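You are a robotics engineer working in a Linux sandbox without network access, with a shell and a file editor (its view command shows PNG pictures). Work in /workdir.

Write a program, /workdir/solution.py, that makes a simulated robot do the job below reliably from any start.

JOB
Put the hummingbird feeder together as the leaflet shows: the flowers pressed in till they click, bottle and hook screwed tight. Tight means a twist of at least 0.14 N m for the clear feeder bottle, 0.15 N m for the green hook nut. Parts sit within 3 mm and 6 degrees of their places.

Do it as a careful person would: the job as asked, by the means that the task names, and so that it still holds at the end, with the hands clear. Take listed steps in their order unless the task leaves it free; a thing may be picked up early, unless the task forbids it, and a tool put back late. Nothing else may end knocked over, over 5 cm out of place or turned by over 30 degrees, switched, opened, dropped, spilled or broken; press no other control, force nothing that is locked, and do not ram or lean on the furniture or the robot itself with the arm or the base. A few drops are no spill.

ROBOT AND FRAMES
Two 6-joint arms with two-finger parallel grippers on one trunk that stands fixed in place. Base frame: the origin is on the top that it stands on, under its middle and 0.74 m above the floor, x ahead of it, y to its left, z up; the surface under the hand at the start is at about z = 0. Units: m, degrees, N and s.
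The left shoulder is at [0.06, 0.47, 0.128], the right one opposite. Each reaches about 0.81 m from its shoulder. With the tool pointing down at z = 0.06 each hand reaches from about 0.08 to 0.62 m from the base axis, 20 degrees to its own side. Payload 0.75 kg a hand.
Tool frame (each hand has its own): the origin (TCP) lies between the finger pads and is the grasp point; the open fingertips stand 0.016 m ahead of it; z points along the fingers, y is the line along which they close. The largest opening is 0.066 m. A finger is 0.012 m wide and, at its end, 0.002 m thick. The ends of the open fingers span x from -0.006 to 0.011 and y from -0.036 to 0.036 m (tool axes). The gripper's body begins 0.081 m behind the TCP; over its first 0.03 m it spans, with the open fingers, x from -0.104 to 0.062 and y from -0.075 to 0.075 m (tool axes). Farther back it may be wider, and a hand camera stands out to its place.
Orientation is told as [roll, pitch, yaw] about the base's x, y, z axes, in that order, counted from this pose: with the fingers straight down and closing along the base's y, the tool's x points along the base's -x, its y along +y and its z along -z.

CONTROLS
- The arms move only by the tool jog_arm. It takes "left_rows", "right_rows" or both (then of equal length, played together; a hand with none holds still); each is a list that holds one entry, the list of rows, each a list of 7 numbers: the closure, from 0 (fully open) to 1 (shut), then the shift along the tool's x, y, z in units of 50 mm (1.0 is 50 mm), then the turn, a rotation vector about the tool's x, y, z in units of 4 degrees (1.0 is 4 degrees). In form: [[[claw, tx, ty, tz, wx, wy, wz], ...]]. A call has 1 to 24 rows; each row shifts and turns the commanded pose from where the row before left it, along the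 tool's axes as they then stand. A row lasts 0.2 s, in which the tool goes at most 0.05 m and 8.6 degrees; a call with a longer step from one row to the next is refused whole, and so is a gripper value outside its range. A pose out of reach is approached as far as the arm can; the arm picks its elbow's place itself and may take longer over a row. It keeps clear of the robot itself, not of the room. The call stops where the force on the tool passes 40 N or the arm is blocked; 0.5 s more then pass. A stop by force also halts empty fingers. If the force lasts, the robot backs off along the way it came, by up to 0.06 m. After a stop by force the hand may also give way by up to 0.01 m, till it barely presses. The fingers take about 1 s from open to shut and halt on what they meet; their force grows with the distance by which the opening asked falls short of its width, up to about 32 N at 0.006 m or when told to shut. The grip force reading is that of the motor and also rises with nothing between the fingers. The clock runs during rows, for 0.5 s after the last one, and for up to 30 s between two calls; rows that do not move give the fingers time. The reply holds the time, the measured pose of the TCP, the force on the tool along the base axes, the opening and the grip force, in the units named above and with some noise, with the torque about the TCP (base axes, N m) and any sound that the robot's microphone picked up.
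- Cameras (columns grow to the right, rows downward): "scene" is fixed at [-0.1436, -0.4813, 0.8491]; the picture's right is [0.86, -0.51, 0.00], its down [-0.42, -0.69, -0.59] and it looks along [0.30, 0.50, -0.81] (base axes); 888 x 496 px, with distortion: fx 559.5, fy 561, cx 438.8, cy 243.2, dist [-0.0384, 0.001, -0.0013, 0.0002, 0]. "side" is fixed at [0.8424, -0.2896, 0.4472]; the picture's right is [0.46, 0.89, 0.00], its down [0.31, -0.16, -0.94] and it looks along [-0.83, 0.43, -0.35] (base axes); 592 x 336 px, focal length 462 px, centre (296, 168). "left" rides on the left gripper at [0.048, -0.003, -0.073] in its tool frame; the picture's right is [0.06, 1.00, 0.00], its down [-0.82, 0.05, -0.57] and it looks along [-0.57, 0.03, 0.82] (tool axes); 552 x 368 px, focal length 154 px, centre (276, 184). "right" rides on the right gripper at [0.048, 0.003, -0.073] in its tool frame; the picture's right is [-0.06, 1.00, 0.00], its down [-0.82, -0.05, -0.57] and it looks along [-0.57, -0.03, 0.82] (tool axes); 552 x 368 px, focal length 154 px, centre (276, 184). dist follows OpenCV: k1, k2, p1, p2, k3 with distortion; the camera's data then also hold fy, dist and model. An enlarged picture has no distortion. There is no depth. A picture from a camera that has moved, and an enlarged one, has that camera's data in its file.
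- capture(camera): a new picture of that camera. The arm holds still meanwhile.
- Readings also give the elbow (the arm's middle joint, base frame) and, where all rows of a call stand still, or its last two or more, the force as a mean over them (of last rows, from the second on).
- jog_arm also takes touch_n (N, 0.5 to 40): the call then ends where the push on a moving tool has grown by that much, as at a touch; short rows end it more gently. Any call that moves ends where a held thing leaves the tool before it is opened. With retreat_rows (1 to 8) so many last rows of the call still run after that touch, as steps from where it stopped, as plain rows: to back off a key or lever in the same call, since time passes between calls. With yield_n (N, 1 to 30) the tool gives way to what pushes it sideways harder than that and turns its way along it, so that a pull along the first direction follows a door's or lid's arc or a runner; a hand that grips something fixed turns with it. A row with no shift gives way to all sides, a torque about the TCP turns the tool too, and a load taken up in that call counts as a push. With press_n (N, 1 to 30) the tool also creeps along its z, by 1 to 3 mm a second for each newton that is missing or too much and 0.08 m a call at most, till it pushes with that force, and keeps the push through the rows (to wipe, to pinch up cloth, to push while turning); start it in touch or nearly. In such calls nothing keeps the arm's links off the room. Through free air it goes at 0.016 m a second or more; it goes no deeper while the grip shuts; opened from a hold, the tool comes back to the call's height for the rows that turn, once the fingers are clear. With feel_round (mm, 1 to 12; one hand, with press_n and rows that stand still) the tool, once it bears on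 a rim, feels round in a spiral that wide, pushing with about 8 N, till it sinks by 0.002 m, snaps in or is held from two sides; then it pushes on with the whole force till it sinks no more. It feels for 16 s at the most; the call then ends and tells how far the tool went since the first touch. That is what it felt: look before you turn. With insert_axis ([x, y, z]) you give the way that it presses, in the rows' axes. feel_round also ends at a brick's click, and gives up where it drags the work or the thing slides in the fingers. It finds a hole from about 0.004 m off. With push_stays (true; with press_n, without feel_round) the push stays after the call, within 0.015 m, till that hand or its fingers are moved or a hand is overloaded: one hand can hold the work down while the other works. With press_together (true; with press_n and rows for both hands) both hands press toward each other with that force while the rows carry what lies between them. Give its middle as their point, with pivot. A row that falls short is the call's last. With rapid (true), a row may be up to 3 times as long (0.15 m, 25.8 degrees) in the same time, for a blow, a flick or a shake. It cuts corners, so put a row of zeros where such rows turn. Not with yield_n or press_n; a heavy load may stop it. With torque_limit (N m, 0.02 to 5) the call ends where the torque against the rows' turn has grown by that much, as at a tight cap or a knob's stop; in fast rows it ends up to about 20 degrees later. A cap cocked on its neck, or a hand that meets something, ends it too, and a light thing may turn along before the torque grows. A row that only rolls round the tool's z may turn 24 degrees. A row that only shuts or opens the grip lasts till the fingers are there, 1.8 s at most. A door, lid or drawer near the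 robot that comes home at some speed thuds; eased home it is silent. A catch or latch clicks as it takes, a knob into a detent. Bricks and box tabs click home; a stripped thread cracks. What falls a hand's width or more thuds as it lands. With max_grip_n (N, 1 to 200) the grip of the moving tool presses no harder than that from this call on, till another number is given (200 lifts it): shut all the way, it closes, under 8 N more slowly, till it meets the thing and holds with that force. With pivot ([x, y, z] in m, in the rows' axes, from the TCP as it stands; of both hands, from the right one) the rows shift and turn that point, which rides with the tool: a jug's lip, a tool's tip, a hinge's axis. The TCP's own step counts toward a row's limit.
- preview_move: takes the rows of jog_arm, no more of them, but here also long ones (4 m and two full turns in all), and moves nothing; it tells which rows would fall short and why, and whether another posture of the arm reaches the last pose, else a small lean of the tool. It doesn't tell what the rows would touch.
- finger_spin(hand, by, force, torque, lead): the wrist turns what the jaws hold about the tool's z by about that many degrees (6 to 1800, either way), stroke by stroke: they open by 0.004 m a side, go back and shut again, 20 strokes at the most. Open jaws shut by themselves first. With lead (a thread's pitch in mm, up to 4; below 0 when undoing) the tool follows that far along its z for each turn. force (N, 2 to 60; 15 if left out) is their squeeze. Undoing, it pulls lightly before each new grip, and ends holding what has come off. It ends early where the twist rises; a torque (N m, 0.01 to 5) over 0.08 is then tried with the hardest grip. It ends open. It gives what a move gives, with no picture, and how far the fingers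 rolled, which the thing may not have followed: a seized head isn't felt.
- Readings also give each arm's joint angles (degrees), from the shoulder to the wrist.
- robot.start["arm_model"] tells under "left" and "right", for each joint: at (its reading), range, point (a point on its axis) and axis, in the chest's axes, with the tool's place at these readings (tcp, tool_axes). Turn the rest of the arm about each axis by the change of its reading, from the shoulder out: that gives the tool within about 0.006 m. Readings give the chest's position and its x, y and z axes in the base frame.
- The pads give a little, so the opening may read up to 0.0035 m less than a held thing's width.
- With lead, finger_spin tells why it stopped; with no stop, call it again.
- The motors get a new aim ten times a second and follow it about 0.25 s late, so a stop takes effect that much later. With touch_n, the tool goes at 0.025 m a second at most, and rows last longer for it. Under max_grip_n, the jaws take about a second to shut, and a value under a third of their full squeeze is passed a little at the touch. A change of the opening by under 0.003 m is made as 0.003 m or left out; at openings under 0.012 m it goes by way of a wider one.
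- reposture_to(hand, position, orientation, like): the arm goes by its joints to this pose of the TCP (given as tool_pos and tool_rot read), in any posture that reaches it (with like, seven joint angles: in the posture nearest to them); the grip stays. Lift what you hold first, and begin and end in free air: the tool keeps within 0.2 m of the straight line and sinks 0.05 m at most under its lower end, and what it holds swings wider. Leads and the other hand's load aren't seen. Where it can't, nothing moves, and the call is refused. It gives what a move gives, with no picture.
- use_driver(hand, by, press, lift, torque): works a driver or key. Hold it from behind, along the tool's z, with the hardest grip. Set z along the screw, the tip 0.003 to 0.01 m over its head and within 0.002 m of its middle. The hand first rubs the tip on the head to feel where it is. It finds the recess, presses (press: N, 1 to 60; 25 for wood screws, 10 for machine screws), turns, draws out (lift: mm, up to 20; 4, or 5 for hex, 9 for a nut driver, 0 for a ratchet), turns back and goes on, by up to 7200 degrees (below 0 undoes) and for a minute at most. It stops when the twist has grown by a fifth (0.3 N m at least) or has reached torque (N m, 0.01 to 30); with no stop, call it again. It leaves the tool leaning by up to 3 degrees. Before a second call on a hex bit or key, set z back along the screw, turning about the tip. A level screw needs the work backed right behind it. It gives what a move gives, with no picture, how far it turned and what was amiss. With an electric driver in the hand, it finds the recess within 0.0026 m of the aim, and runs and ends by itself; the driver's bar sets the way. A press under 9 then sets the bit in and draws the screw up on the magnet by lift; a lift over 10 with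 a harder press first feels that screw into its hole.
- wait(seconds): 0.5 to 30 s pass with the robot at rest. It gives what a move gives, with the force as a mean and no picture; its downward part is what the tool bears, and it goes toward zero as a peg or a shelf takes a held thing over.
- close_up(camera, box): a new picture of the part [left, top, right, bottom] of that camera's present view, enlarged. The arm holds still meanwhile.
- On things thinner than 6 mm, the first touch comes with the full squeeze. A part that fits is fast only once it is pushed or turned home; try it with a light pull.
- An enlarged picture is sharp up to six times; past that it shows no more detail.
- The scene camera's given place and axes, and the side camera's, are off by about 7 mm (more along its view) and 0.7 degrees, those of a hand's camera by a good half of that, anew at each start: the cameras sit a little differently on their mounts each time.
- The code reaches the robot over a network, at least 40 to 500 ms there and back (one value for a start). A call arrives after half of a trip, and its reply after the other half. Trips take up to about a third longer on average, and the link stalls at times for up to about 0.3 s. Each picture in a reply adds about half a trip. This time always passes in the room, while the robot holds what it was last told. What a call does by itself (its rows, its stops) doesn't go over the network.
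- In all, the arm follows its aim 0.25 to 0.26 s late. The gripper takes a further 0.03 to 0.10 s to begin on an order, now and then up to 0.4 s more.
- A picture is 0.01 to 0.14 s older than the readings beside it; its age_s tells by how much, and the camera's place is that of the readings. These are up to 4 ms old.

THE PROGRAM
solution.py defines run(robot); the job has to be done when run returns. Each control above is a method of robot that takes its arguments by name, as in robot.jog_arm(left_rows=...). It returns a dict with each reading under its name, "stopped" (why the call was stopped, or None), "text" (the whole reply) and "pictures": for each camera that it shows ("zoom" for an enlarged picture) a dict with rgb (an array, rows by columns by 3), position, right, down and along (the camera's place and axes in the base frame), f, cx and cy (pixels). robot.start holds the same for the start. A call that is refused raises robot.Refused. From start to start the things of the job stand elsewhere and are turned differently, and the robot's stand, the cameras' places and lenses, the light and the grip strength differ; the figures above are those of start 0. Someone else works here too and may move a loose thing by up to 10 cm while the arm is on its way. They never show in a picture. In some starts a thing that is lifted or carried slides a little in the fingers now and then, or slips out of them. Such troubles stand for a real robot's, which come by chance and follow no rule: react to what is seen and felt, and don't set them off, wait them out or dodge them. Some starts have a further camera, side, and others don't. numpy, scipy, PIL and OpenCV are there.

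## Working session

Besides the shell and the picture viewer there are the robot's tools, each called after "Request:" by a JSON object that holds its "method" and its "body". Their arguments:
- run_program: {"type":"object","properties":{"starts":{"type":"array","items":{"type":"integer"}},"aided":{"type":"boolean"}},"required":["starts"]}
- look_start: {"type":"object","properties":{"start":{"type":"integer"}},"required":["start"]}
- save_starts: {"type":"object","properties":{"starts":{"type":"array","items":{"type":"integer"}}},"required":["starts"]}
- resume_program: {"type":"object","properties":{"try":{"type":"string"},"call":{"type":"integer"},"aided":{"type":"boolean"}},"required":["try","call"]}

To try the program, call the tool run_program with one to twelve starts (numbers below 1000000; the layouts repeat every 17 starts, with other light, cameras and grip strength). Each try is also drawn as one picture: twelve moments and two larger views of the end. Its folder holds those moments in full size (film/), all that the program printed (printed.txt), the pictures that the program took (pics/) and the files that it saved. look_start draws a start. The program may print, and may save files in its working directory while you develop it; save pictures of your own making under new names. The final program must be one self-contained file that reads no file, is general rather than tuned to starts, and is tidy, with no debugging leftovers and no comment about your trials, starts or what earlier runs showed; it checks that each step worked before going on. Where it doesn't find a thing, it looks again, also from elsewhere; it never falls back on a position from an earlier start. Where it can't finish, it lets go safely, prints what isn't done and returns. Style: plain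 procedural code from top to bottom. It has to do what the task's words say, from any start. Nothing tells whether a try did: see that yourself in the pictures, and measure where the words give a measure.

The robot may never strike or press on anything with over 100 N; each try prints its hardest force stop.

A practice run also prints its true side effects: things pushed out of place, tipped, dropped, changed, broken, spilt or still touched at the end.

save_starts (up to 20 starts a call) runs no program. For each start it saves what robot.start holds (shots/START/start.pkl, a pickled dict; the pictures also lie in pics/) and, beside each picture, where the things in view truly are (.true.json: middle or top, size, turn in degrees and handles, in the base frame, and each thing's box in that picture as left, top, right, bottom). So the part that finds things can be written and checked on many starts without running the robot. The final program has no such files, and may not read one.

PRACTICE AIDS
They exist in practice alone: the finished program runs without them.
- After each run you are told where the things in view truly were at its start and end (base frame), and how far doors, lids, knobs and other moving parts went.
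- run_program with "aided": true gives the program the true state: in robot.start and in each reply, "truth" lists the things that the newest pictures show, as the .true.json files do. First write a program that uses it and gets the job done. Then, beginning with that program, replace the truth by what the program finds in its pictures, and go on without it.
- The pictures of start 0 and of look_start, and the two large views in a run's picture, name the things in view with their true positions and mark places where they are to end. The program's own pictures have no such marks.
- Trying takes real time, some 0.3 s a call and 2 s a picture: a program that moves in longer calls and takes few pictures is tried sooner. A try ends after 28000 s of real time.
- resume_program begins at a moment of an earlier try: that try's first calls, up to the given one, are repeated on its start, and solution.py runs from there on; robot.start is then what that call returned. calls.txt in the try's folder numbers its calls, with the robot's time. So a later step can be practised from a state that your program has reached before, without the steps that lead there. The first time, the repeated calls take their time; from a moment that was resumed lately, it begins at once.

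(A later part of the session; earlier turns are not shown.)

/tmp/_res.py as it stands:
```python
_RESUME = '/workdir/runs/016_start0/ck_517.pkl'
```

Request:
{"method": "resume_program", "body": {"try": "016_start0", "call": 517, "aided": true}}

```text
start 0: the program ran to its end; ended at 1017 s after 59 calls; force stops 0; side effects: none; picture: runs/017_start0/film.png
truly, at the start (base frame, m): red feeder dish middle [0.17, 0.014, 0.02], turned -99.0 degrees; green perch ring middle [0.043, 0.22, 0.006], turned -77.0 degrees; red feeder roof middle [0.229, 0.209, 0.017], turned -92.0 degrees; yellow feeder flower middle [0.016, -0.122, 0.019], turned -85.0 degrees; yellow feeder flower middle [0.021, -0.182, 0.019], turned -85.0 degrees; yellow feeder flower middle [0.075, -0.117, 0.019], turned -85.0 degrees; yellow feeder flower middle [0.08, -0.177, 0.019], turned -85.0 degrees; clear feeder bottle middle [0.057, -0.248, 0.086], turned -85.0 degrees; green hook nut middle [0.15, -0.093, 0.026], turned -113.0 degrees; leaflet middle [0.449, 0.256, 0.133], turned -80.0 degrees; drying board middle [0.051, -0.183, 0.009], turned -85.0 degrees
truly, at the end (base frame, m): red feeder dish middle [0.169, 0.021, 0.02], turned -129.0 degrees; green perch ring middle [0.17, 0.022, 0.012], turned -130.0 degrees; red feeder roof middle [0.169, 0.021, 0.159], turned -91.0 degrees; yellow feeder flower middle [0.208, 0.025, 0.036], turned -140.0 degrees; yellow feeder flower middle [0.165, 0.059, 0.036], turned -111.0 degrees; yellow feeder flower middle [0.173, -0.018, 0.036], turned -125.0 degrees; yellow feeder flower middle [0.13, 0.016, 0.036], turned -141.0 degrees; clear feeder bottle middle [0.169, 0.021, 0.108], turned -123.0 degrees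; green hook nut middle [0.169, 0.021, 0.202], turned 75.0 degrees; leaflet middle [0.449, 0.256, 0.133], turned -80.0 degrees; drying board middle [0.053, -0.186, 0.009], turned -84.0 degrees
calls 576 views 5 clock 1017.1
```

```bash
cd /workdir && ls && wc -l src/*.py tools/* && ls runs 2>/dev/null | tail -5
```

```text
__pycache__
pics
runs
shots
solution.py
src
start0
tools
    87 src/00_head.py
   107 src/10_models.py
   253 src/20_vision.py
   265 src/30_motion.py
   102 src/40_eye.py
   154 src/50_plan.py
   152 src/60_find.py
   256 src/65_handle.py
   254 src/70_steps.py
    18 tools/an1.py
    20 tools/an2.py
     3 tools/build.sh
    59 tools/calib.py
   110 tools/debug.py
    23 tools/dev.py
    32 tools/dims.py
     6 tools/dump.py
     4 tools/ed.py
    43 tools/fingers.py
    33 tools/handeye.py
    32 tools/kin.py
     3 tools/lg.sh
    64 tools/models0.py
     3 tools/mounts.pkl
     3 tools/resume.sh
    15 tools/sheet.py
    12 tools/show.py
    37 tools/x1.py
  2150 total
013_start0
014_start0
015_start0
016_start0
017_start0
```

```bash
cd /workdir && cat tools/lg.sh tools/build.sh tools/resume.sh tools/debug.py
```

```text
#!/bin/bash
# usage: lg.sh rundir from-pattern [grep pattern]
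sed -n "/$2/,\$p" /workdir/runs/$1/log.txt | grep -E "${3:-== put|OFF|CALL|trim|!!|sink}" | sed -e 's/ offsets.*//' -e 's/CALL jog_arm//' -e 's/  */ /g' -e 's/; the commanded pose is now the measured one//' | cut -c1-${W:-160}
#!/bin/bash
# usage: tools/build.sh [extra files...]  (src/*.py + extras -> solution.py)
cd /workdir; cat src/[0-9]*.py "$@" > solution.py; python3 -m py_compile solution.py && echo built $(wc -l < solution.py)
#!/bin/bash
# usage: tools/resume.sh rundir call [extra]   -> builds a dev solution that resumes from that checkpoint
echo "_RESUME = '/workdir/runs/$1/ck_$2.pkl'" > /tmp/_res.py; shift 2; /workdir/tools/build.sh "$@" /workdir/tools/debug.py /tmp/_res.py


# ======== DEV WRAPPER (not part of the final program)
import pickle as _pk, traceback as _tb, re as _re, sys as _sys
np.set_printoptions(precision=1, suppress=True, linewidth=200)
_S = {'n': 0, 'call': 0, 'views': [], 'fits': [], 'truth': {}, 'log': [], 't': 0.0}
def _say(*a):
    _S['log'].append(f"[{_S['call']} {_S['t']:.0f}s] " + ' '.join(str(x) for x in a))
def _track(T):
    K = _S.setdefault('known', {})
    for t in T:
        c = np.array(t['centre']); old = K.setdefault(t['name'], [])
        if not any(size(c - o) < .006 for o in old):
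            _say('   TRUTH', t['name'], c * 1e3, 'yaw', t.get('yaw'), 'tilt', t.get('tilt'))
            if 'flower' in t['name']: old.append(c)
            else: old[:] = [c]
class _Robot:
    def __init__(s, r): s._r = r; s.start = r.start; s.Refused = r.Refused
    def __getattr__(s, k):
        f = getattr(s._r, k)
        def g(**kw):
            r = f(**kw); _S['call'] += 1; _S['t'] = r.get('clock', _S['t'])
            if r.get('truth'): _S['truth'] = r['truth']; _track(r['truth'])
            opts = {a: b for a, b in kw.items() if not a.endswith('_rows') and a not in ('camera', 'box', 'insert_axis')}
            txt = r.get('text', '')
            extra = [l for l in txt.split('\n') if not _re.match(r'\s*(clock|left|right|chest)[ _:]', l) and l.strip()]
            if k not in ('capture', 'close_up') and (set(opts) - {'max_grip_n'} or r.get('stopped') or 'sound' in txt.lower() or 'heard' in txt.lower()):
                h = kw.get('hand') or ('left' if 'left_rows' in kw else 'right')
                _say('  CALL', k, opts, 'stopped:', r.get('stopped'), 'F', r.get(h + '_ft_force'), 'M', r.get(h + '_moment'), 'w', r.get(h + '_width'), '|', ' / '.join(extra)[:400])
            _S['last'] = r
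            return r
        return g
_look, _fit, _level, _check, _trim, _find_mount, _run = look, fit, level, check_both, trim, find_mount, run
def look(arm, around=None):
    v = _look(arm, around); _S['n'] += 1; v['n'] = _S['n']
    _S['views'].append(dict(n=_S['n'], call=_S['call'], hand=arm['hand'], pic=_S['last']['pictures'].get('zoom') or _S['last']['pictures'][arm['hand']], camera=v['camera'], balance=arm['balance'],
        hidden=np.packbits(v['hidden'] > .5), mount=arm['mount'], width=arm['width'], truth=_S['last'].get('truth'), fits=[], by=_sys._getframe(1).f_code.co_name))
    return v
def fit(shape, where, view, reaches, slack, others=(), prior=None, by_colour=False):
    w, sh = _fit(shape, where, view, reaches, slack, others, prior, by_colour)
    if 'n' in view and not by_colour and reaches[-1] <= 1:
        _S['views'][view['n'] - 1]['fits'].append((shape['name'], where, w, sh, [(s['name'], t) for s, t in others], slack, {k: v for k, v in shape.items() if k != 'guide'} if shape['name'] == 'dish' else None))
        d = difference(where if prior is None else prior, w)
        _say(f"v{view['n']} fit {shape['name']} {sh:.2f} moved", d[:3] * 1e3, np.degrees(d[3:]), 'at', w[:3, 3] * 1e3, f'tilt {angle_between(w[:3,2],UP):.1f}')
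    return w, sh
def check_both(cell, arm, seat):
    off = _check(cell, arm, seat); _say('   OFF', off * 1e3, f"rel tilt {angle_between(held_parts(arm)[0][1][:3,2], cell['at']['dish'][:3,2]):.1f}", 'offsets', np.degrees(arm['offsets'])); return off
def trim(arm, goal, point=(0.0, 0.0, TIP), *a, **k):
    c = _S['call']; e0 = place(goal, point) - place(true_pose(arm), point); ok = _trim(arm, goal, point, *a, **k)
    _say('   trim', ok, _S['call'] - c, e0 * 1e3, '->', (place(goal, point) - place(true_pose(arm), point)) * 1e3); return ok
def find_mount(arm):
    ok = _find_mount(arm); _say('mount', arm['hand'], ok, difference(arm['given_mount'], arm['mount'])[:3] * 1e3); return ok
_inspect = inspect
def inspect(cell, arm, shape, seat):
    f = _inspect(cell, arm, shape, seat); _say('   INSPECT', shape['name'], None if f is None else ((f[:3, 3] - seat[:3, 3]) * 1e3, round(angle_between(f[:3, 2], UP), 1))); return f
def _freeze(cell, name=None, args=()):
    c = {k: v for k, v in cell.items() if k not in ('robot', 'arms', 'feeder', 'fitted')}
    c['fitted'] = [(s['name'], t) for s, t in cell['fitted']]
    c['arms'] = {h: {k: ((v[0]['name'], v[1]) if k == 'held' and v else v) for k, v in a.items() if k != 'robot'} for h, a in cell['arms'].items()}
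    c['side'] = 'side' in cell['robot'].start['pictures']
    c['_entry'] = (name, [('arm', x['hand']) if isinstance(x, dict) and 'hand' in x else ('shape', x['name']) if isinstance(x, dict) else ('v', x) for x in args])
    _pk.dump(c, open(f"ck_{_S['call']}.pkl", 'wb'))
def _thaw(robot, path):
    c = _pk.load(open(path, 'rb')); c['robot'] = robot; c.setdefault('span', (-0.07, 0.31)); c.setdefault('working', 'right'); c.setdefault('bare', np.ones(MAP.shape[:2], bool)); f, c['fitted'], c['feeder'] = c['fitted'], [], DISH
    robot.start = {**robot.start, 'pictures': {k: None for k in ('scene', 'side')[:1 + c['side']]}}
    for n, t in f: add_to_feeder(c, SHAPES[n], t)
    for a in c['arms'].values():
        a['robot'] = robot
        if a['held']: a['held'] = (SHAPES[a['held'][0]], a['held'][1])
    return c
def _named(name):
    f = globals()[name]
    def g(*a, **k):
        _say('==', name, *[x['name'] if 'name' in x else x.get('hand', '') for x in a if isinstance(x, dict)])
        if name.startswith('put_') and name != 'put_down': _freeze(a[0])
        elif name in ('screw_nut',): _freeze(a[0], name, a[1:])
        try: return f(*a, **k)
        except Trouble as e: _say('!! TROUBLE in', name, e); raise
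    globals()[name] = g
_follow = follow; _S['follow'] = []
def follow(arm, path, **o):
    q, p = arm['joints'], arm['play']; _S['aims'] = None; r = _follow(arm, path, **o)
    _S['follow'].append(dict(call=_S['call'], t=_S['t'], by=_sys._getframe(1).f_code.co_name, hand=arm['hand'], q=q, play=p, asked=path[-1] - q, cmd=_S['aims'][-1] - q - p, went=arm['joints'] - q, J=chain(arm, q)[1])); return r
_drive = drive
def drive(arm, aims, rest=2, **o):
    _S['aims'] = aims; return _drive(arm, aims, rest, **o)
_shift_aim, _roll = shift_aim, roll
def _f(v, n=2): return ' '.join(f'{x:.{n}f}' for x in v)
def _report(what, arm, p, q):
    tau = -chain(arm, arm['joints'])[1].T @ np.r_[arm['force'], arm['moment']]
    _say(f'   {what} went', _f((true_pose(arm)[:3, 3] - p[:3, 3]) * 1e3, 1), f'tilt {angle_between(true_pose(arm)[:3,2], p[:3,2]):.1f}', 'F', _f(arm['force'], 0), f"Mz {arm['moment'][2]:.2f} | play", _f(np.degrees(arm['play'])), '| tau', _f(tau), f"w {arm['width']*1e3:.1f}")
def shift_aim(arm, change):
    p = true_pose(arm); q = arm['joints']; r = _shift_aim(arm, change); _report('sink:' + _sys._getframe(1).f_code.co_name[:4], arm, p, q); return r
def roll(arm, degrees, pace, **o):
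    p = true_pose(arm); q = arm['joints']; r = _roll(arm, degrees, pace, **o); _report(f'sink:ROLL {degrees:.0f}/{np.degrees(arm["joints"]-q)[5]:.0f} {"STOP" if r["stopped"] else ""}', arm, p, q); return r
for _n in list(globals()):
    if _n.startswith('put_') or _n in ('find', 'take', 'carry_over', 'let_go', 'look_from_above', 'screw_nut', 'move_nut', 'move_feeder', 'recover', 'press_flower', 'tighten', 'regrip', 'rehearse_roof'): _named(_n)
def run(robot):
    try:
        if '_RESUME' in globals():
            _S['call'] = int(_re.findall(r'ck_(\d+)', _RESUME)[0]); cell = _thaw(_Robot(robot), _RESUME); name, args = cell.pop('_entry', (None, ()))
            if name: globals()[name](cell, *[cell['arms'][x] if k == 'arm' else SHAPES[x] if k == 'shape' else x for k, x in args])
            assemble(cell)
        else: _run(_Robot(robot))
    except SystemExit: pass
    except Exception: _say(_tb.format_exc()); print(_tb.format_exc()[-600:])
    finally:
        open('log.txt', 'w').write('\n'.join(_S['log']) + '\n'); _pk.dump(_S['views'], open('views.pkl', 'wb')); _pk.dump(_S['follow'], open('follow.pkl', 'wb'))
        print('calls', _S['call'], 'views', _S['n'], 'clock', _S['t'])
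```

```bash
cd /workdir && cat src/00_head.py src/10_models.py src/20_vision.py
```

```text
import cv2
import numpy as np
from scipy.spatial.transform import Rotation

MM = 0.001
UP = np.array([0.0, 0.0, 1.0])
DOWNWARD = np.diag([-1.0, 1.0, -1.0])
HANDS = ("left", "right")


# ---------------------------------------------------------------- geometry

def turn(vector):
    """Rotation matrix of a rotation vector in radians."""
    return Rotation.from_rotvec(vector).as_matrix()


def turn_of(matrix):
    return Rotation.from_matrix(matrix).as_rotvec()


def spin(degrees):
    return turn(UP * np.radians(degrees))


def unit(v):
    return v / np.maximum(np.linalg.norm(v, axis=-1, keepdims=True), 1e-12)


def size(v):
    return float(np.linalg.norm(v))


def swing(a, b):
    """Shortest rotation that takes direction a to direction b."""
    axis = np.cross(a, b)
    return turn(unit(axis) * np.arctan2(size(axis), float(np.dot(a, b))))


def angle_between(a, b):
    return float(np.degrees(np.arctan2(size(np.cross(a, b)), np.dot(a, b))))


def heading(v):
    return float(np.degrees(np.arctan2(v[1], v[0])))


def bearing(degrees):
    return spin(degrees)[:, 0]


def wrap(degrees, period=360.0):
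    return (degrees + period / 2) % period - period / 2


def pose(position=(0.0, 0.0, 0.0), rotation=None):
    t = np.eye(4)
    t[:3, 3] = position
    if rotation is not None:
        t[:3, :3] = rotation
    return t


def inverse(t):
    return pose(-t[:3, :3].T @ t[:3, 3], t[:3, :3].T)


def place(t, points):
    return np.asarray(points, float) @ t[:3, :3].T + t[:3, 3]


def shifted(t, by):
    return pose(t[:3, 3] + by, t[:3, :3])


def difference(a, b):
    """The shift and turn that take pose a to pose b."""
    return np.r_[b[:3, 3] - a[:3, 3], turn_of(b[:3, :3] @ a[:3, :3].T)]


def yaw_of(t):
    return heading((swing(t[:3, 2], UP) @ t[:3, :3])[:, 0])


def upright(t):
    return pose(t[:3, 3], spin(yaw_of(t)))


# ---------------------------------------------------------------- the parts' shapes, in millimetres
#
# An edge is a point, its tangent, the signed radius of the tube that it outlines, and its kind.
# A solid is an upright tube: x, y, foot, top, outer and inner radius.
# A mark is a circle on which a colour is expected (weight over 0) or not expected: colour, radius, height, weight.

STEP, RED_LINE = 0, 1


def rim(radius, z, count, x=0.0, y=0.0, tube=0.0, arc=(0.0, 360.0), kind=STEP):
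    angles = np.radians(np.linspace(*arc, count, endpoint=False) + 1.0)
    return [[x + radius * np.cos(a), y + radius * np.sin(a), z, -np.sin(a), np.cos(a), 0.0, side, kind]
            for a in angles for side in {tube, -tube}]


def rod(a, b, radius, count):
    a, b = np.array(a, float), np.array(b, float)
    return [[*(a + (b - a) * (k + 0.5) / count), *unit(b - a), side, STEP]
            for k in range(count) for side in {radius, -radius}]


def shape_of(name, edges, solids, marks, **facts):
    return {"name": name, "edges": np.array(edges, float) * [MM, MM, MM, 1, 1, 1, MM, 1],
            "solids": np.array(solids, float) * MM, "marks": marks, "colour": marks[0][0], **facts}


def dish_shape():
    edges = (rim(58, 0, 100) + rim(58, 6, 100) + rim(54, 23, 100) + rim(51, 26, 100) + rim(18, 40, 50)
             + rim(14.65, 40, 50) + rim(18, 26, 40) + rod((0, 0, 6), (0, 0, 23), 54, 6) + rod((0, 0, 26), (0, 0, 40), 18, 5))
    solids = [(0, 0, 0, 6, 58, -1), (0, 0, 0, 23, 54, -1), (0, 0, 0, 26, 51, -1), (0, 0, 0, 40, 18, 14.65)]
    for x, y, _ in SOCKETS / MM:
        edges += rim(7.5, 35, 24, x, y) + rim(4.7, 35, 20, x, y) + rim(7.5, 26, 20, x, y) + rod((x, y, 26), (x, y, 35), 7.5, 3)
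        solids.append((x, y, 0, 35, 7.5, 4.7))
    marks = [("red", 26, 26, 0.4), ("red", 47, 22, 0.6), ("red", 74, 12, -0.7), ("pale", 74, 12, -0.5)]
    return shape_of("dish", edges, solids, marks, period=90, yaw_step=3, rest=0.0, level=(0.3, 0.7 * MM))


def ring_shape():
    edges = rim(58.6, 14, 100) + rim(55.7, 14, 100) + rim(58.6, 0, 100) + rim(55.7, 0, 100) + rim(79, 3.1, 100, tube=3.0)
    for k in range(4):
        edges += rod(bearing(90 * k) * 61 + UP * 3, bearing(90 * k) * 74 + UP * 3, 2.6, 9)
    solids = [(0, 0, 0, 14, 58.6, 55.7), (0, 0, 1.0, 5.2, 81.3, 76.7)]
    marks = [("green", 57, 10, 0.6), ("green", 79, 4, 0.6), ("green", 38, 0, -0.6), ("green", 95, 0, -0.6)]
    return shape_of("ring", edges, solids, marks, period=90, yaw_step=1.8, rest=0.0, level=(0.4, 1.0 * MM))


def flower_shape():
    edges = rim(4.0, 18.4, 24) + rim(1.85, 18.4, 12) + rim(4.5, 17.2, 24)
    solids = [(0, 0, 8, 18.4, 4.0, 1.85), (0, 0, 8, 17.2, 8.5, -1)]
    for angle in range(0, 360, 72):
        x, y, _ = bearing(angle) * 8.25
        arc = (angle - 90, angle + 90)
        edges += rim(5.77, 16.5, 18, x, y, arc=arc) + rim(5.77, 8.5, 18, x, y, arc=arc) + rod((x, y, 8), (x, y, 15), 5.77, 4)
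        solids.append((x, y, 8.5, 16.5, 5.77, -1))
    marks = [("yellow", 9, 14, 1.0), ("yellow", 23, 11, -0.8), ("pale", 23, 11, -0.4)]
    return shape_of("flower", edges, solids, marks, period=72, yaw_step=6, rest=0.010, level=(None, 2.0 * MM))


def bottle_shape():
    edges = (rim(26, 124.2, 80) + rim(22, 130.2, 60) + rim(26, 33.6, 50) + rim(3.0, 160, 20)
             + rod((0, 0, 35), (0, 0, 122), 26, 25) + rod((0, 0, 142), (0, 0, 158), 3.92, 10))
    for z in (54.9, 84.0, 113.4):
        edges += rim(26.15, z, 90, kind=RED_LINE)
    solids = [(0, 0, 33.6, 124.2, 26, -1), (0, 0, 22, 130.2, 22, -1), (0, 0, 0, 30, 14, -1), (0, 0, 0, 160, 3.92, -1)]
    marks = [("pale", 15, 60, 0.3), ("pale", 15, 95, 0.3), ("pale", 15, 128, 0.4), ("pale", 46, 100, -0.8)]
    return shape_of("bottle", edges, solids, marks, period=0, rest=0.006, level=(0.8, 2.0 * MM))


def roof_shape():
    edges = (rim(61, 0, 150) + rim(26, 20, 40) + rim(11, 33.7, 40) + rim(11, 20, 40) + rim(4.3, 33.7, 24)
             + rod((0, 0, 20), (0, 0, 33.7), 11, 5))
    solids = [(0, 0, 0, 33.7, 11, 4.3)] + [(0, 0, -0.5, 2.5 * k + 0.01, 61 - 4.375 * k, 4.3) for k in range(9)]
    marks = [("red", 26, 20, 0.4), ("red", 52, 5, 0.6), ("red", 73, 2, -0.7), ("pale", 73, 2, -0.5)]
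    return shape_of("roof", edges, solids, marks, period=0, rest=0.0, level=(0.5, 1.2 * MM))


def nut_shape():
    edges = rim(12.5, 0, 50) + rim(12.5, 15, 50) + rim(8, 19, 30) + rod((0, 0, 0), (0, 0, 15), 12.5, 8)
    solids = [(0, 0, 0, 15, 12.5, -1), (0, 0, 0, 19, 8, -1)]
    for a in np.radians(np.linspace(-10, 200, 24)):
        edges += [[10.8 * np.cos(a), 0, 38 + 10.8 * np.sin(a), -np.sin(a), 0, np.cos(a), side, STEP] for side in (2.3, -2.3)]
    for a in np.radians(np.linspace(-15, 250, 30)):
        solids.append((10.8 * np.cos(a), 0, 36.5 + 10.8 * np.sin(a), 39.5 + 10.8 * np.sin(a), 1.7, -1))
    marks = [("green", 4, 14, 0.4), ("green", 9, 9, 0.6), ("green", 30, 6, -1.0), ("pale", 30, 6, -0.6)]
    return shape_of("nut", edges, solids, marks, period=180, yaw_step=7.5, rest=0.0, level=(None, 2.0 * MM))


def joined(base, part, seat):
    """The shape of a base with a part upright on it. The ring sits loosely: it hides edges, and leads the search."""
    edges, solids, facts = part["edges"].copy(), part["solids"].copy(), {}
    if part is RING:
        edges, solids = edges[:0], solids + np.array([0, 0, -5, 1, 1.7, -1.1]) * MM
        facts = {"guide": (RING, seat), "marks": [(c, r, z + seat[2, 3] / MM, w) for c, r, z, w in RING["marks"]]}
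    if part is FLOWER:
        facts = {"period": 360}
    if part is ROOF:
        facts = {"guide": (ROOF, seat), "period": 0, "level": ROOF["level"]}
    edges[:, :3], edges[:, 3:6] = place(seat, edges[:, :3]), edges[:, 3:6] @ seat[:3, :3].T
    solids[:, :3], solids[:, 3] = place(seat, solids[:, :3]), solids[:, 3] + seat[2, 3]
    return {**base, **facts, "edges": np.vstack([base["edges"], edges]), "solids": np.vstack([base["solids"], solids])}


SOCKETS = np.array([bearing(45 + 90 * k) * 39 + UP * 35 for k in range(4)]) * MM
DISH, RING, FLOWER, BOTTLE, ROOF, NUT = (dish_shape(), ring_shape(), flower_shape(), bottle_shape(), roof_shape(),
                                         nut_shape())
SHAPES = {shape["name"]: shape for shape in (DISH, RING, FLOWER, BOTTLE, ROOF, NUT)}

# ---------------------------------------------------------------- pictures

def camera_of(picture):
    axes = np.array([picture["right"], picture["down"], picture["along"]], float).T
    return pose(picture["position"], Rotation.from_matrix(axes).as_matrix())


def view_of(picture, camera, balance=1.0):
    """A picture with its camera's pose (x right, y down, z along)."""
    rgb = cv2.GaussianBlur(picture["rgb"].astype(np.float32), (0, 0), 0.8)
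    return {"camera": camera, "rgb": np.float32(rgb * balance), "root": np.sqrt(rgb + 10), "colours": {},
            "focal": np.array([picture["f"], picture.get("fy", picture["f"])]),
            "centre": np.array([picture["cx"], picture["cy"]]) - 0.5, "hidden": np.zeros(rgb.shape[:2], np.float32),
            "k1": float(picture["dist"][0]) if picture.get("dist") is not None else 0.0}


def balance_of(picture):
    """Gains that take away the camera's colour cast, judged by the teal table top."""
    rgb = picture["rgb"].reshape(-1, 3).astype(float) + 1
    table = rgb[(rgb[:, 1:].min(1) > 1.15 * rgb[:, 0]) & (rgb[:, 2] > 0.8 * rgb[:, 1]) & (rgb[:, 1] > 40)]
    if len(table) < 0.03 * len(rgb):
        return np.ones(3)
    gains = np.array([0.63, 1.0, 1.11]) / np.median(table / table[:, 1:2], axis=0)
    return np.clip(gains ** [0.6, 1.0, 1.0], 0.75, 1.3)


def project(view, points):
    """Pixels and depths of points."""
    p = place(inverse(view["camera"]), points)
    xy = p[..., :2] / np.maximum(p[..., 2:], 1e-3)
    xy = xy * (1 + view["k1"] * np.minimum((xy ** 2).sum(-1, keepdims=True), 2.0))
    return xy * view["focal"] + view["centre"], p[..., 2]


def ray(view, pixel):
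    xy = (np.asarray(pixel, float) - view["centre"]) / view["focal"]
    xy = xy / (1 + view["k1"] * (xy ** 2).sum(-1, keepdims=True))
    return unit(np.concatenate([xy, np.ones(xy.shape[:-1] + (1,))], -1) @ view["camera"][:3, :3].T)


def at_height(view, pixel, z):
    eye, d = view["camera"][:3, 3], ray(view, pixel)
    return eye + d * ((z - eye[2]) / np.minimum(d[..., 2:], -1e-3))


def sample(image, pixels):
    flat = pixels.reshape(-1, 2).astype(np.float32)
    padded = np.concatenate([flat, np.zeros((-len(flat) % 512, 2), np.float32)]).reshape(-1, 512, 2)
    values = cv2.remap(image, padded, None, cv2.INTER_LINEAR, borderMode=cv2.BORDER_REPLICATE)
    return values.reshape((-1,) + image.shape[2:])[:len(flat)].reshape(pixels.shape[:-1] + image.shape[2:])


def inside(view, pixels, margin=2):
    h, w = view["rgb"].shape[:2]
    return (pixels >= margin).all(-1) & (pixels[..., 0] < w - 1 - margin) & (pixels[..., 1] < h - 1 - margin)


def ramp(x, low, high):
    return np.clip((x - low) / (high - low), 0, 1)


def colour(view, name):
    """How much each pixel looks like that colour, from 0 to 1."""
    if name not in view["colours"]:
        r, g, b = np.moveaxis(view["rgb"], -1, 0)
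        total = r + g + b + 20
        if name == "red":
            m = ramp((r - g) / total, 0.02, 0.14) * ramp((r - 2 * g + b) / np.maximum(r - g, 5), 0.35, 0.65)
        elif name == "green":
            m = ramp((g - b) / total, 0.0, 0.06) * ramp((g - r) / total, 0.03, 0.10)
        elif name == "yellow":
            m = ramp((g - b) / total, 0.135, 0.2) * ramp((r - g) / total, -0.07, -0.03)
        elif name == "orange":
            m = ramp((r - g) / total, 0.14, 0.20) * ramp((g - b) / total, 0.02, 0.07)
        elif name == "wood":
            m = ramp((r - b) / total, 0.08, 0.16) * ramp((g - b) / total, 0.03, 0.07)
        elif name == "table":
            m = ramp((b - r) / total, 0.04, 0.09) * ramp((g - r) / total, 0.03, 0.07) * ramp((g - b) / total, 0.06, 0.0)
        elif name == "pale":
            low, high = np.minimum(np.minimum(r, g), b), np.maximum(np.maximum(r, g), b)
            m = ramp(low / (high + 5), 0.66, 0.80) * ramp(low, 55, 85)
        else:
            low, high = np.minimum(np.minimum(r, g), b), np.maximum(np.maximum(r, g), b)
            m = ramp(high, 75, 55) * ramp(high - low, 24, 14)
        view["colours"][name] = m.astype(np.float32)
    return view["colours"][name]


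# ---------------------------------------------------------------- fitting a shape to a picture

def blocked(shape, eye, ends, shrink):
    """Which straight lines from the eye to the ends (in the shape's frame) pass through its solids."""
    x, y, z0, z1, outer, inner = shape["solids"].T
    d = ends - eye
    dz = np.where(np.abs(d[:, 2:]) < 1e-9, 1e-9, d[:, 2:])
    ta, tb = (z0 + shrink - eye[2]) / dz, (z1 - shrink - eye[2]) / dz
    t0, t1 = np.maximum(np.minimum(ta, tb), 0), np.minimum(np.maximum(ta, tb), 1)
    ox, oy, dx, dy = eye[0] - x, eye[1] - y, d[:, :1], d[:, 1:2]
    nearest = np.clip(-(ox * dx + oy * dy) / np.maximum(dx * dx + dy * dy, 1e-12), t0, np.maximum(t0, t1))
    least, first, last = [np.hypot(ox + dx * t, oy + dy * t) for t in (nearest, t0, t1)]
    return ((t1 > t0) & (least < outer - shrink) & (np.maximum(first, last) > inner + shrink)).any(1)


def outline(shape, where, view, others=()):
    """The edges that this view shows, in the shape's frame, and on which side of each the background lies."""
    eye = place(inverse(where), view["camera"][:3, 3])
    middle, along, offset, kind = np.split(shape["edges"], [3, 6, 7], axis=1)
    across = unit(np.cross(along, middle - eye))
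    points = middle + offset * across
    sight = unit(points - eye)
    seen = ~blocked(shape, eye, points - sight * 0.6 * MM, 0.3 * MM)
    seen &= np.linalg.norm(np.cross(along, sight), axis=1) > 0.25
    pixels, depth = project(view, place(where, points))
    seen &= inside(view, pixels, 3) & (depth > 0.01) & (sample(view["hidden"], pixels) < 0.5)
    for other, other_where in others:
        into = inverse(other_where) @ where
        seen &= ~blocked(other, place(into, eye), place(into, points - sight * 2 * MM), -0.7 * MM)
    points, along, across, sight, kind = [a[seen] for a in (points, along, across, sight, kind[:, 0])]
    solid = [blocked(shape, eye, points + sight * 0.3 + across * side * MM * (1 + 0.3 / size(eye)), 0.0) for side in (1, -1)]
    return {"points": points, "along": along, "across": across, "kind": kind,
            "side": (solid[1].astype(float) - solid[0]) * (kind == STEP)}


def edge_lines(view, where, edges):
    """Each edge's pixel, its normal in the picture and the pixels to a metre along that normal."""
    pixels, ahead, beside = [project(view, place(where, edges["points"] + step * 1e-4))[0]
                             for step in (0.0, edges["along"], edges["across"])]
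    normal = unit(ahead - pixels)[:, ::-1] * [-1, 1]
    scale = ((beside - pixels) * normal).sum(1) / 1e-4
    return pixels, normal * np.sign(scale)[:, None], np.abs(scale)


def nearest_edges(view, edges, pixels, normal, reach, tint=None):
    """How many pixels along its normal each edge seems to lie, and how clear it is there."""
    half = int(np.clip(np.ceil(reach.max()), 4, 40))
    steps = np.arange(-half - 1, half + 2)[None, :] * np.maximum(reach / half, 0.7)[:, None]
    line = pixels[:, None] + normal[:, None] * steps[..., None]
    beside = (normal[:, ::-1] * [-1, 1])[:, None] * 1.5
    profile = sum(sample(colour(view, tint) if tint else view["root"], line + beside * k) for k in (-1, 0, 1)) / 3
    if tint:
        strength = np.maximum((profile[:, :-2] - profile[:, 2:]) * edges["side"][:, None], 0) * 4
    else:
        redness = profile[:, 1:-1, 0] - profile[:, 1:-1, 1]
        strength = np.where(edges["kind"][:, None] == RED_LINE, (redness - redness.min(1, keepdims=True)) * 0.7,
                            np.linalg.norm(profile[:, :-2] - profile[:, 2:], axis=-1) * 1.6)
    valid = inside(view, line[:, 2:-2]) & (sample(view["hidden"], line[:, 2:-2]) < 0.5)
    mid, before, after = strength[:, 1:-1], strength[:, :-2], strength[:, 2:]
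    peak = (mid >= before) & (mid > after) & valid & (mid > 0.3)
    shift = 0.5 * (before - after) / np.minimum(before - 2 * mid + after, -1e-6)
    spots = steps[:, 2:-2] + np.clip(shift, -0.5, 0.5) * (steps[:, 1:2] - steps[:, :1])
    merit = peak * np.minimum(mid, 2.0) * np.exp(-2.0 * (spots / np.maximum(reach, 2.5)[:, None]) ** 2)
    best = (np.arange(len(pixels)), merit.argmax(1))
    return spots[best], np.minimum(mid[best], 1.0) * peak[best]


def nudge(where, step):
    return pose(where[:3, 3] + step[:3], turn(step[3:]) @ where[:3, :3])


def pull_onto_edges(view, where, edges, reach, prior, slack, tint=None):
    """Move a pose till the edges lie on the picture's. Returns it and the share of edges that match.

    slack tells how far the pose may be from the prior: metres along and degrees about the axes of the view's frame.
    """
    stiff = 1 / np.r_[slack[:3], np.radians(slack[3:])] ** 2
    for _ in range(4):
        pixels, normal, scale = edge_lines(view, where, edges)
        gap, clear = nearest_edges(view, edges, pixels, normal, reach * scale, tint)
        slopes = np.stack([((project(view, place(nudge(where, e * 1e-5), edges["points"]))[0] - pixels) * normal).sum(1)
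                           for e in np.eye(6)], 1) / 1e-5
        spread = np.maximum(0.35 * reach * scale, 0.7)
        step = np.zeros(6)
        for width in (2.5, 1.5, 1.0):
            weight = 0.1 * clear / (1 + ((gap - slopes @ step) / (spread * width)) ** 2) ** 2 / spread ** 2
            step = np.linalg.solve(slopes.T @ (slopes * weight[:, None]) + np.diag(stiff),
                                   slopes.T @ (gap * weight) + stiff * difference(where, prior))
        where = nudge(where, step)
    return where, float(np.mean((clear > 0.4) & (np.abs(gap - slopes @ step) < np.maximum(0.3 * MM * scale, 0.9))))


def fit(shape, where, view, reaches, slack, others=(), prior=None, by_colour=False):
    """Fit a shape to the picture, searching less and less far; by_colour uses only the outline of its colour."""
    prior, share = where if prior is None else prior, 0.0
    for reach in reaches:
        edges = outline(shape, where, view, others)
        if by_colour:
            edges = {key: value[edges["side"] != 0] for key, value in edges.items()}
        if len(edges["points"]) < 20:
            return where, 0.0
        where, share = pull_onto_edges(view, where, edges, reach * MM, prior, slack, shape["colour"] if by_colour else None)
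    return where, share


def edge_support(shape, where, view, others=()):
    """Mean clearness of the picture's edges right on the shape's edges."""
    edges = outline(shape, where, view, others)
    if len(edges["points"]) < 20:
        return 0.0
    pixels, normal, scale = edge_lines(view, where, edges)
    gap, clear = nearest_edges(view, edges, pixels, normal, 1.5 * MM * scale)
    return float(np.mean(clear * np.exp(-(gap / np.maximum(0.9 * MM * scale, 1.0)) ** 2)))


def best_turned(shape, where, view, others, span):
    """The pose turned about the part's axis to where its edges suit the picture best."""
    count = int(min(span, shape["period"] / 2) / shape["yaw_step"])
    turned = [where @ pose(rotation=spin(k * shape["yaw_step"])) for k in sorted(range(-count, count + 1), key=abs)]
    return max(turned, key=lambda t: edge_support(shape, t, view, others))


def fit_near(shape, where, view, slack, others=()):
    """Fit a shape whose pose is known to a few millimetres and degrees."""
    rough = fit(shape, where, view, (5, 2.5), slack, others)[0]
    if shape["period"]:
        rough = best_turned(shape, rough, view, others, 3 * shape["yaw_step"])
    return fit(shape, rough, view, (2, 1.2, 1), slack, others, pose(where[:3, 3], swing(rough[:3, 2], where[:3, 2]) @ rough[:3, :3]))


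def fit_afresh(shape, where, view, slack, others=()):
    """Fit a shape whose place is known to a centimetre and whose yaw is not known."""
    guide, seat = shape.get("guide", (shape, np.eye(4)))
    rough = fit(guide, where @ seat, view, (10, 5), slack, others, by_colour=True)[0] @ inverse(seat)
    if shape is FLOWER or shape is NUT:
        turned = [fit(shape, rough @ pose(rotation=spin(a)), view, (3,), slack, others, by_colour=True)[0]
                  for a in np.arange(0, shape["period"], 2 * shape["yaw_step"])]
        rough = max(turned, key=lambda t: edge_support(shape, t, view, others))
    elif shape["period"]:
        rough = best_turned(shape, fit(shape, rough, view, (3, 1.5), slack, others)[0], view, others, 180)
    return fit(shape, rough, view, (3, 1.5, 1), slack, others, pose(where[:3, 3], swing(rough[:3, 2], where[:3, 2]) @ rough[:3, :3]))


def likely_places(shape, view, middle, reach, z, count=3):
    """The places on the level z round a middle where the picture's colours best suit the shape, with their scores."""
    pitch = 3 * MM if reach < 0.2 else 4 * MM
    steps = np.arange(-reach, reach + pitch / 2, pitch)
    grid = np.stack(np.broadcast_arrays(middle[0] + steps[:, None], middle[1] + steps[None, :], z), -1)
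    score = np.zeros(grid.shape[:2], np.float32)
    for tint, radius, height, weight in shape["marks"]:
        pixels, depth = project(view, grid + UP * height * MM)
        shown = inside(view, pixels) & (depth > 0.02) & (sample(view["hidden"], pixels) < 0.5)
        circle = np.zeros((2 * int(radius * MM / pitch) + 5,) * 2, np.float32)
        distance = np.hypot(*(np.indices(circle.shape) - len(circle) // 2)) * pitch
        circle[:] = np.maximum(1 - np.abs(distance - radius * MM) / pitch, 0)
        found, counted = [cv2.filter2D(np.float32(a), -1, circle / circle.sum(), borderType=cv2.BORDER_CONSTANT)
                          for a in (sample(colour(view, tint), pixels) * shown, shown)]
        score += weight * found / np.maximum(counted, 0.6)
    places = []
    for _ in range(count):
        at = np.unravel_index(score.argmax(), score.shape)
        places.append((float(score[at]), grid[at]))
        score[np.linalg.norm(grid - grid[at], axis=-1) < max(0.035, shape["solids"][:, 4].max())] = -1
    return places
```

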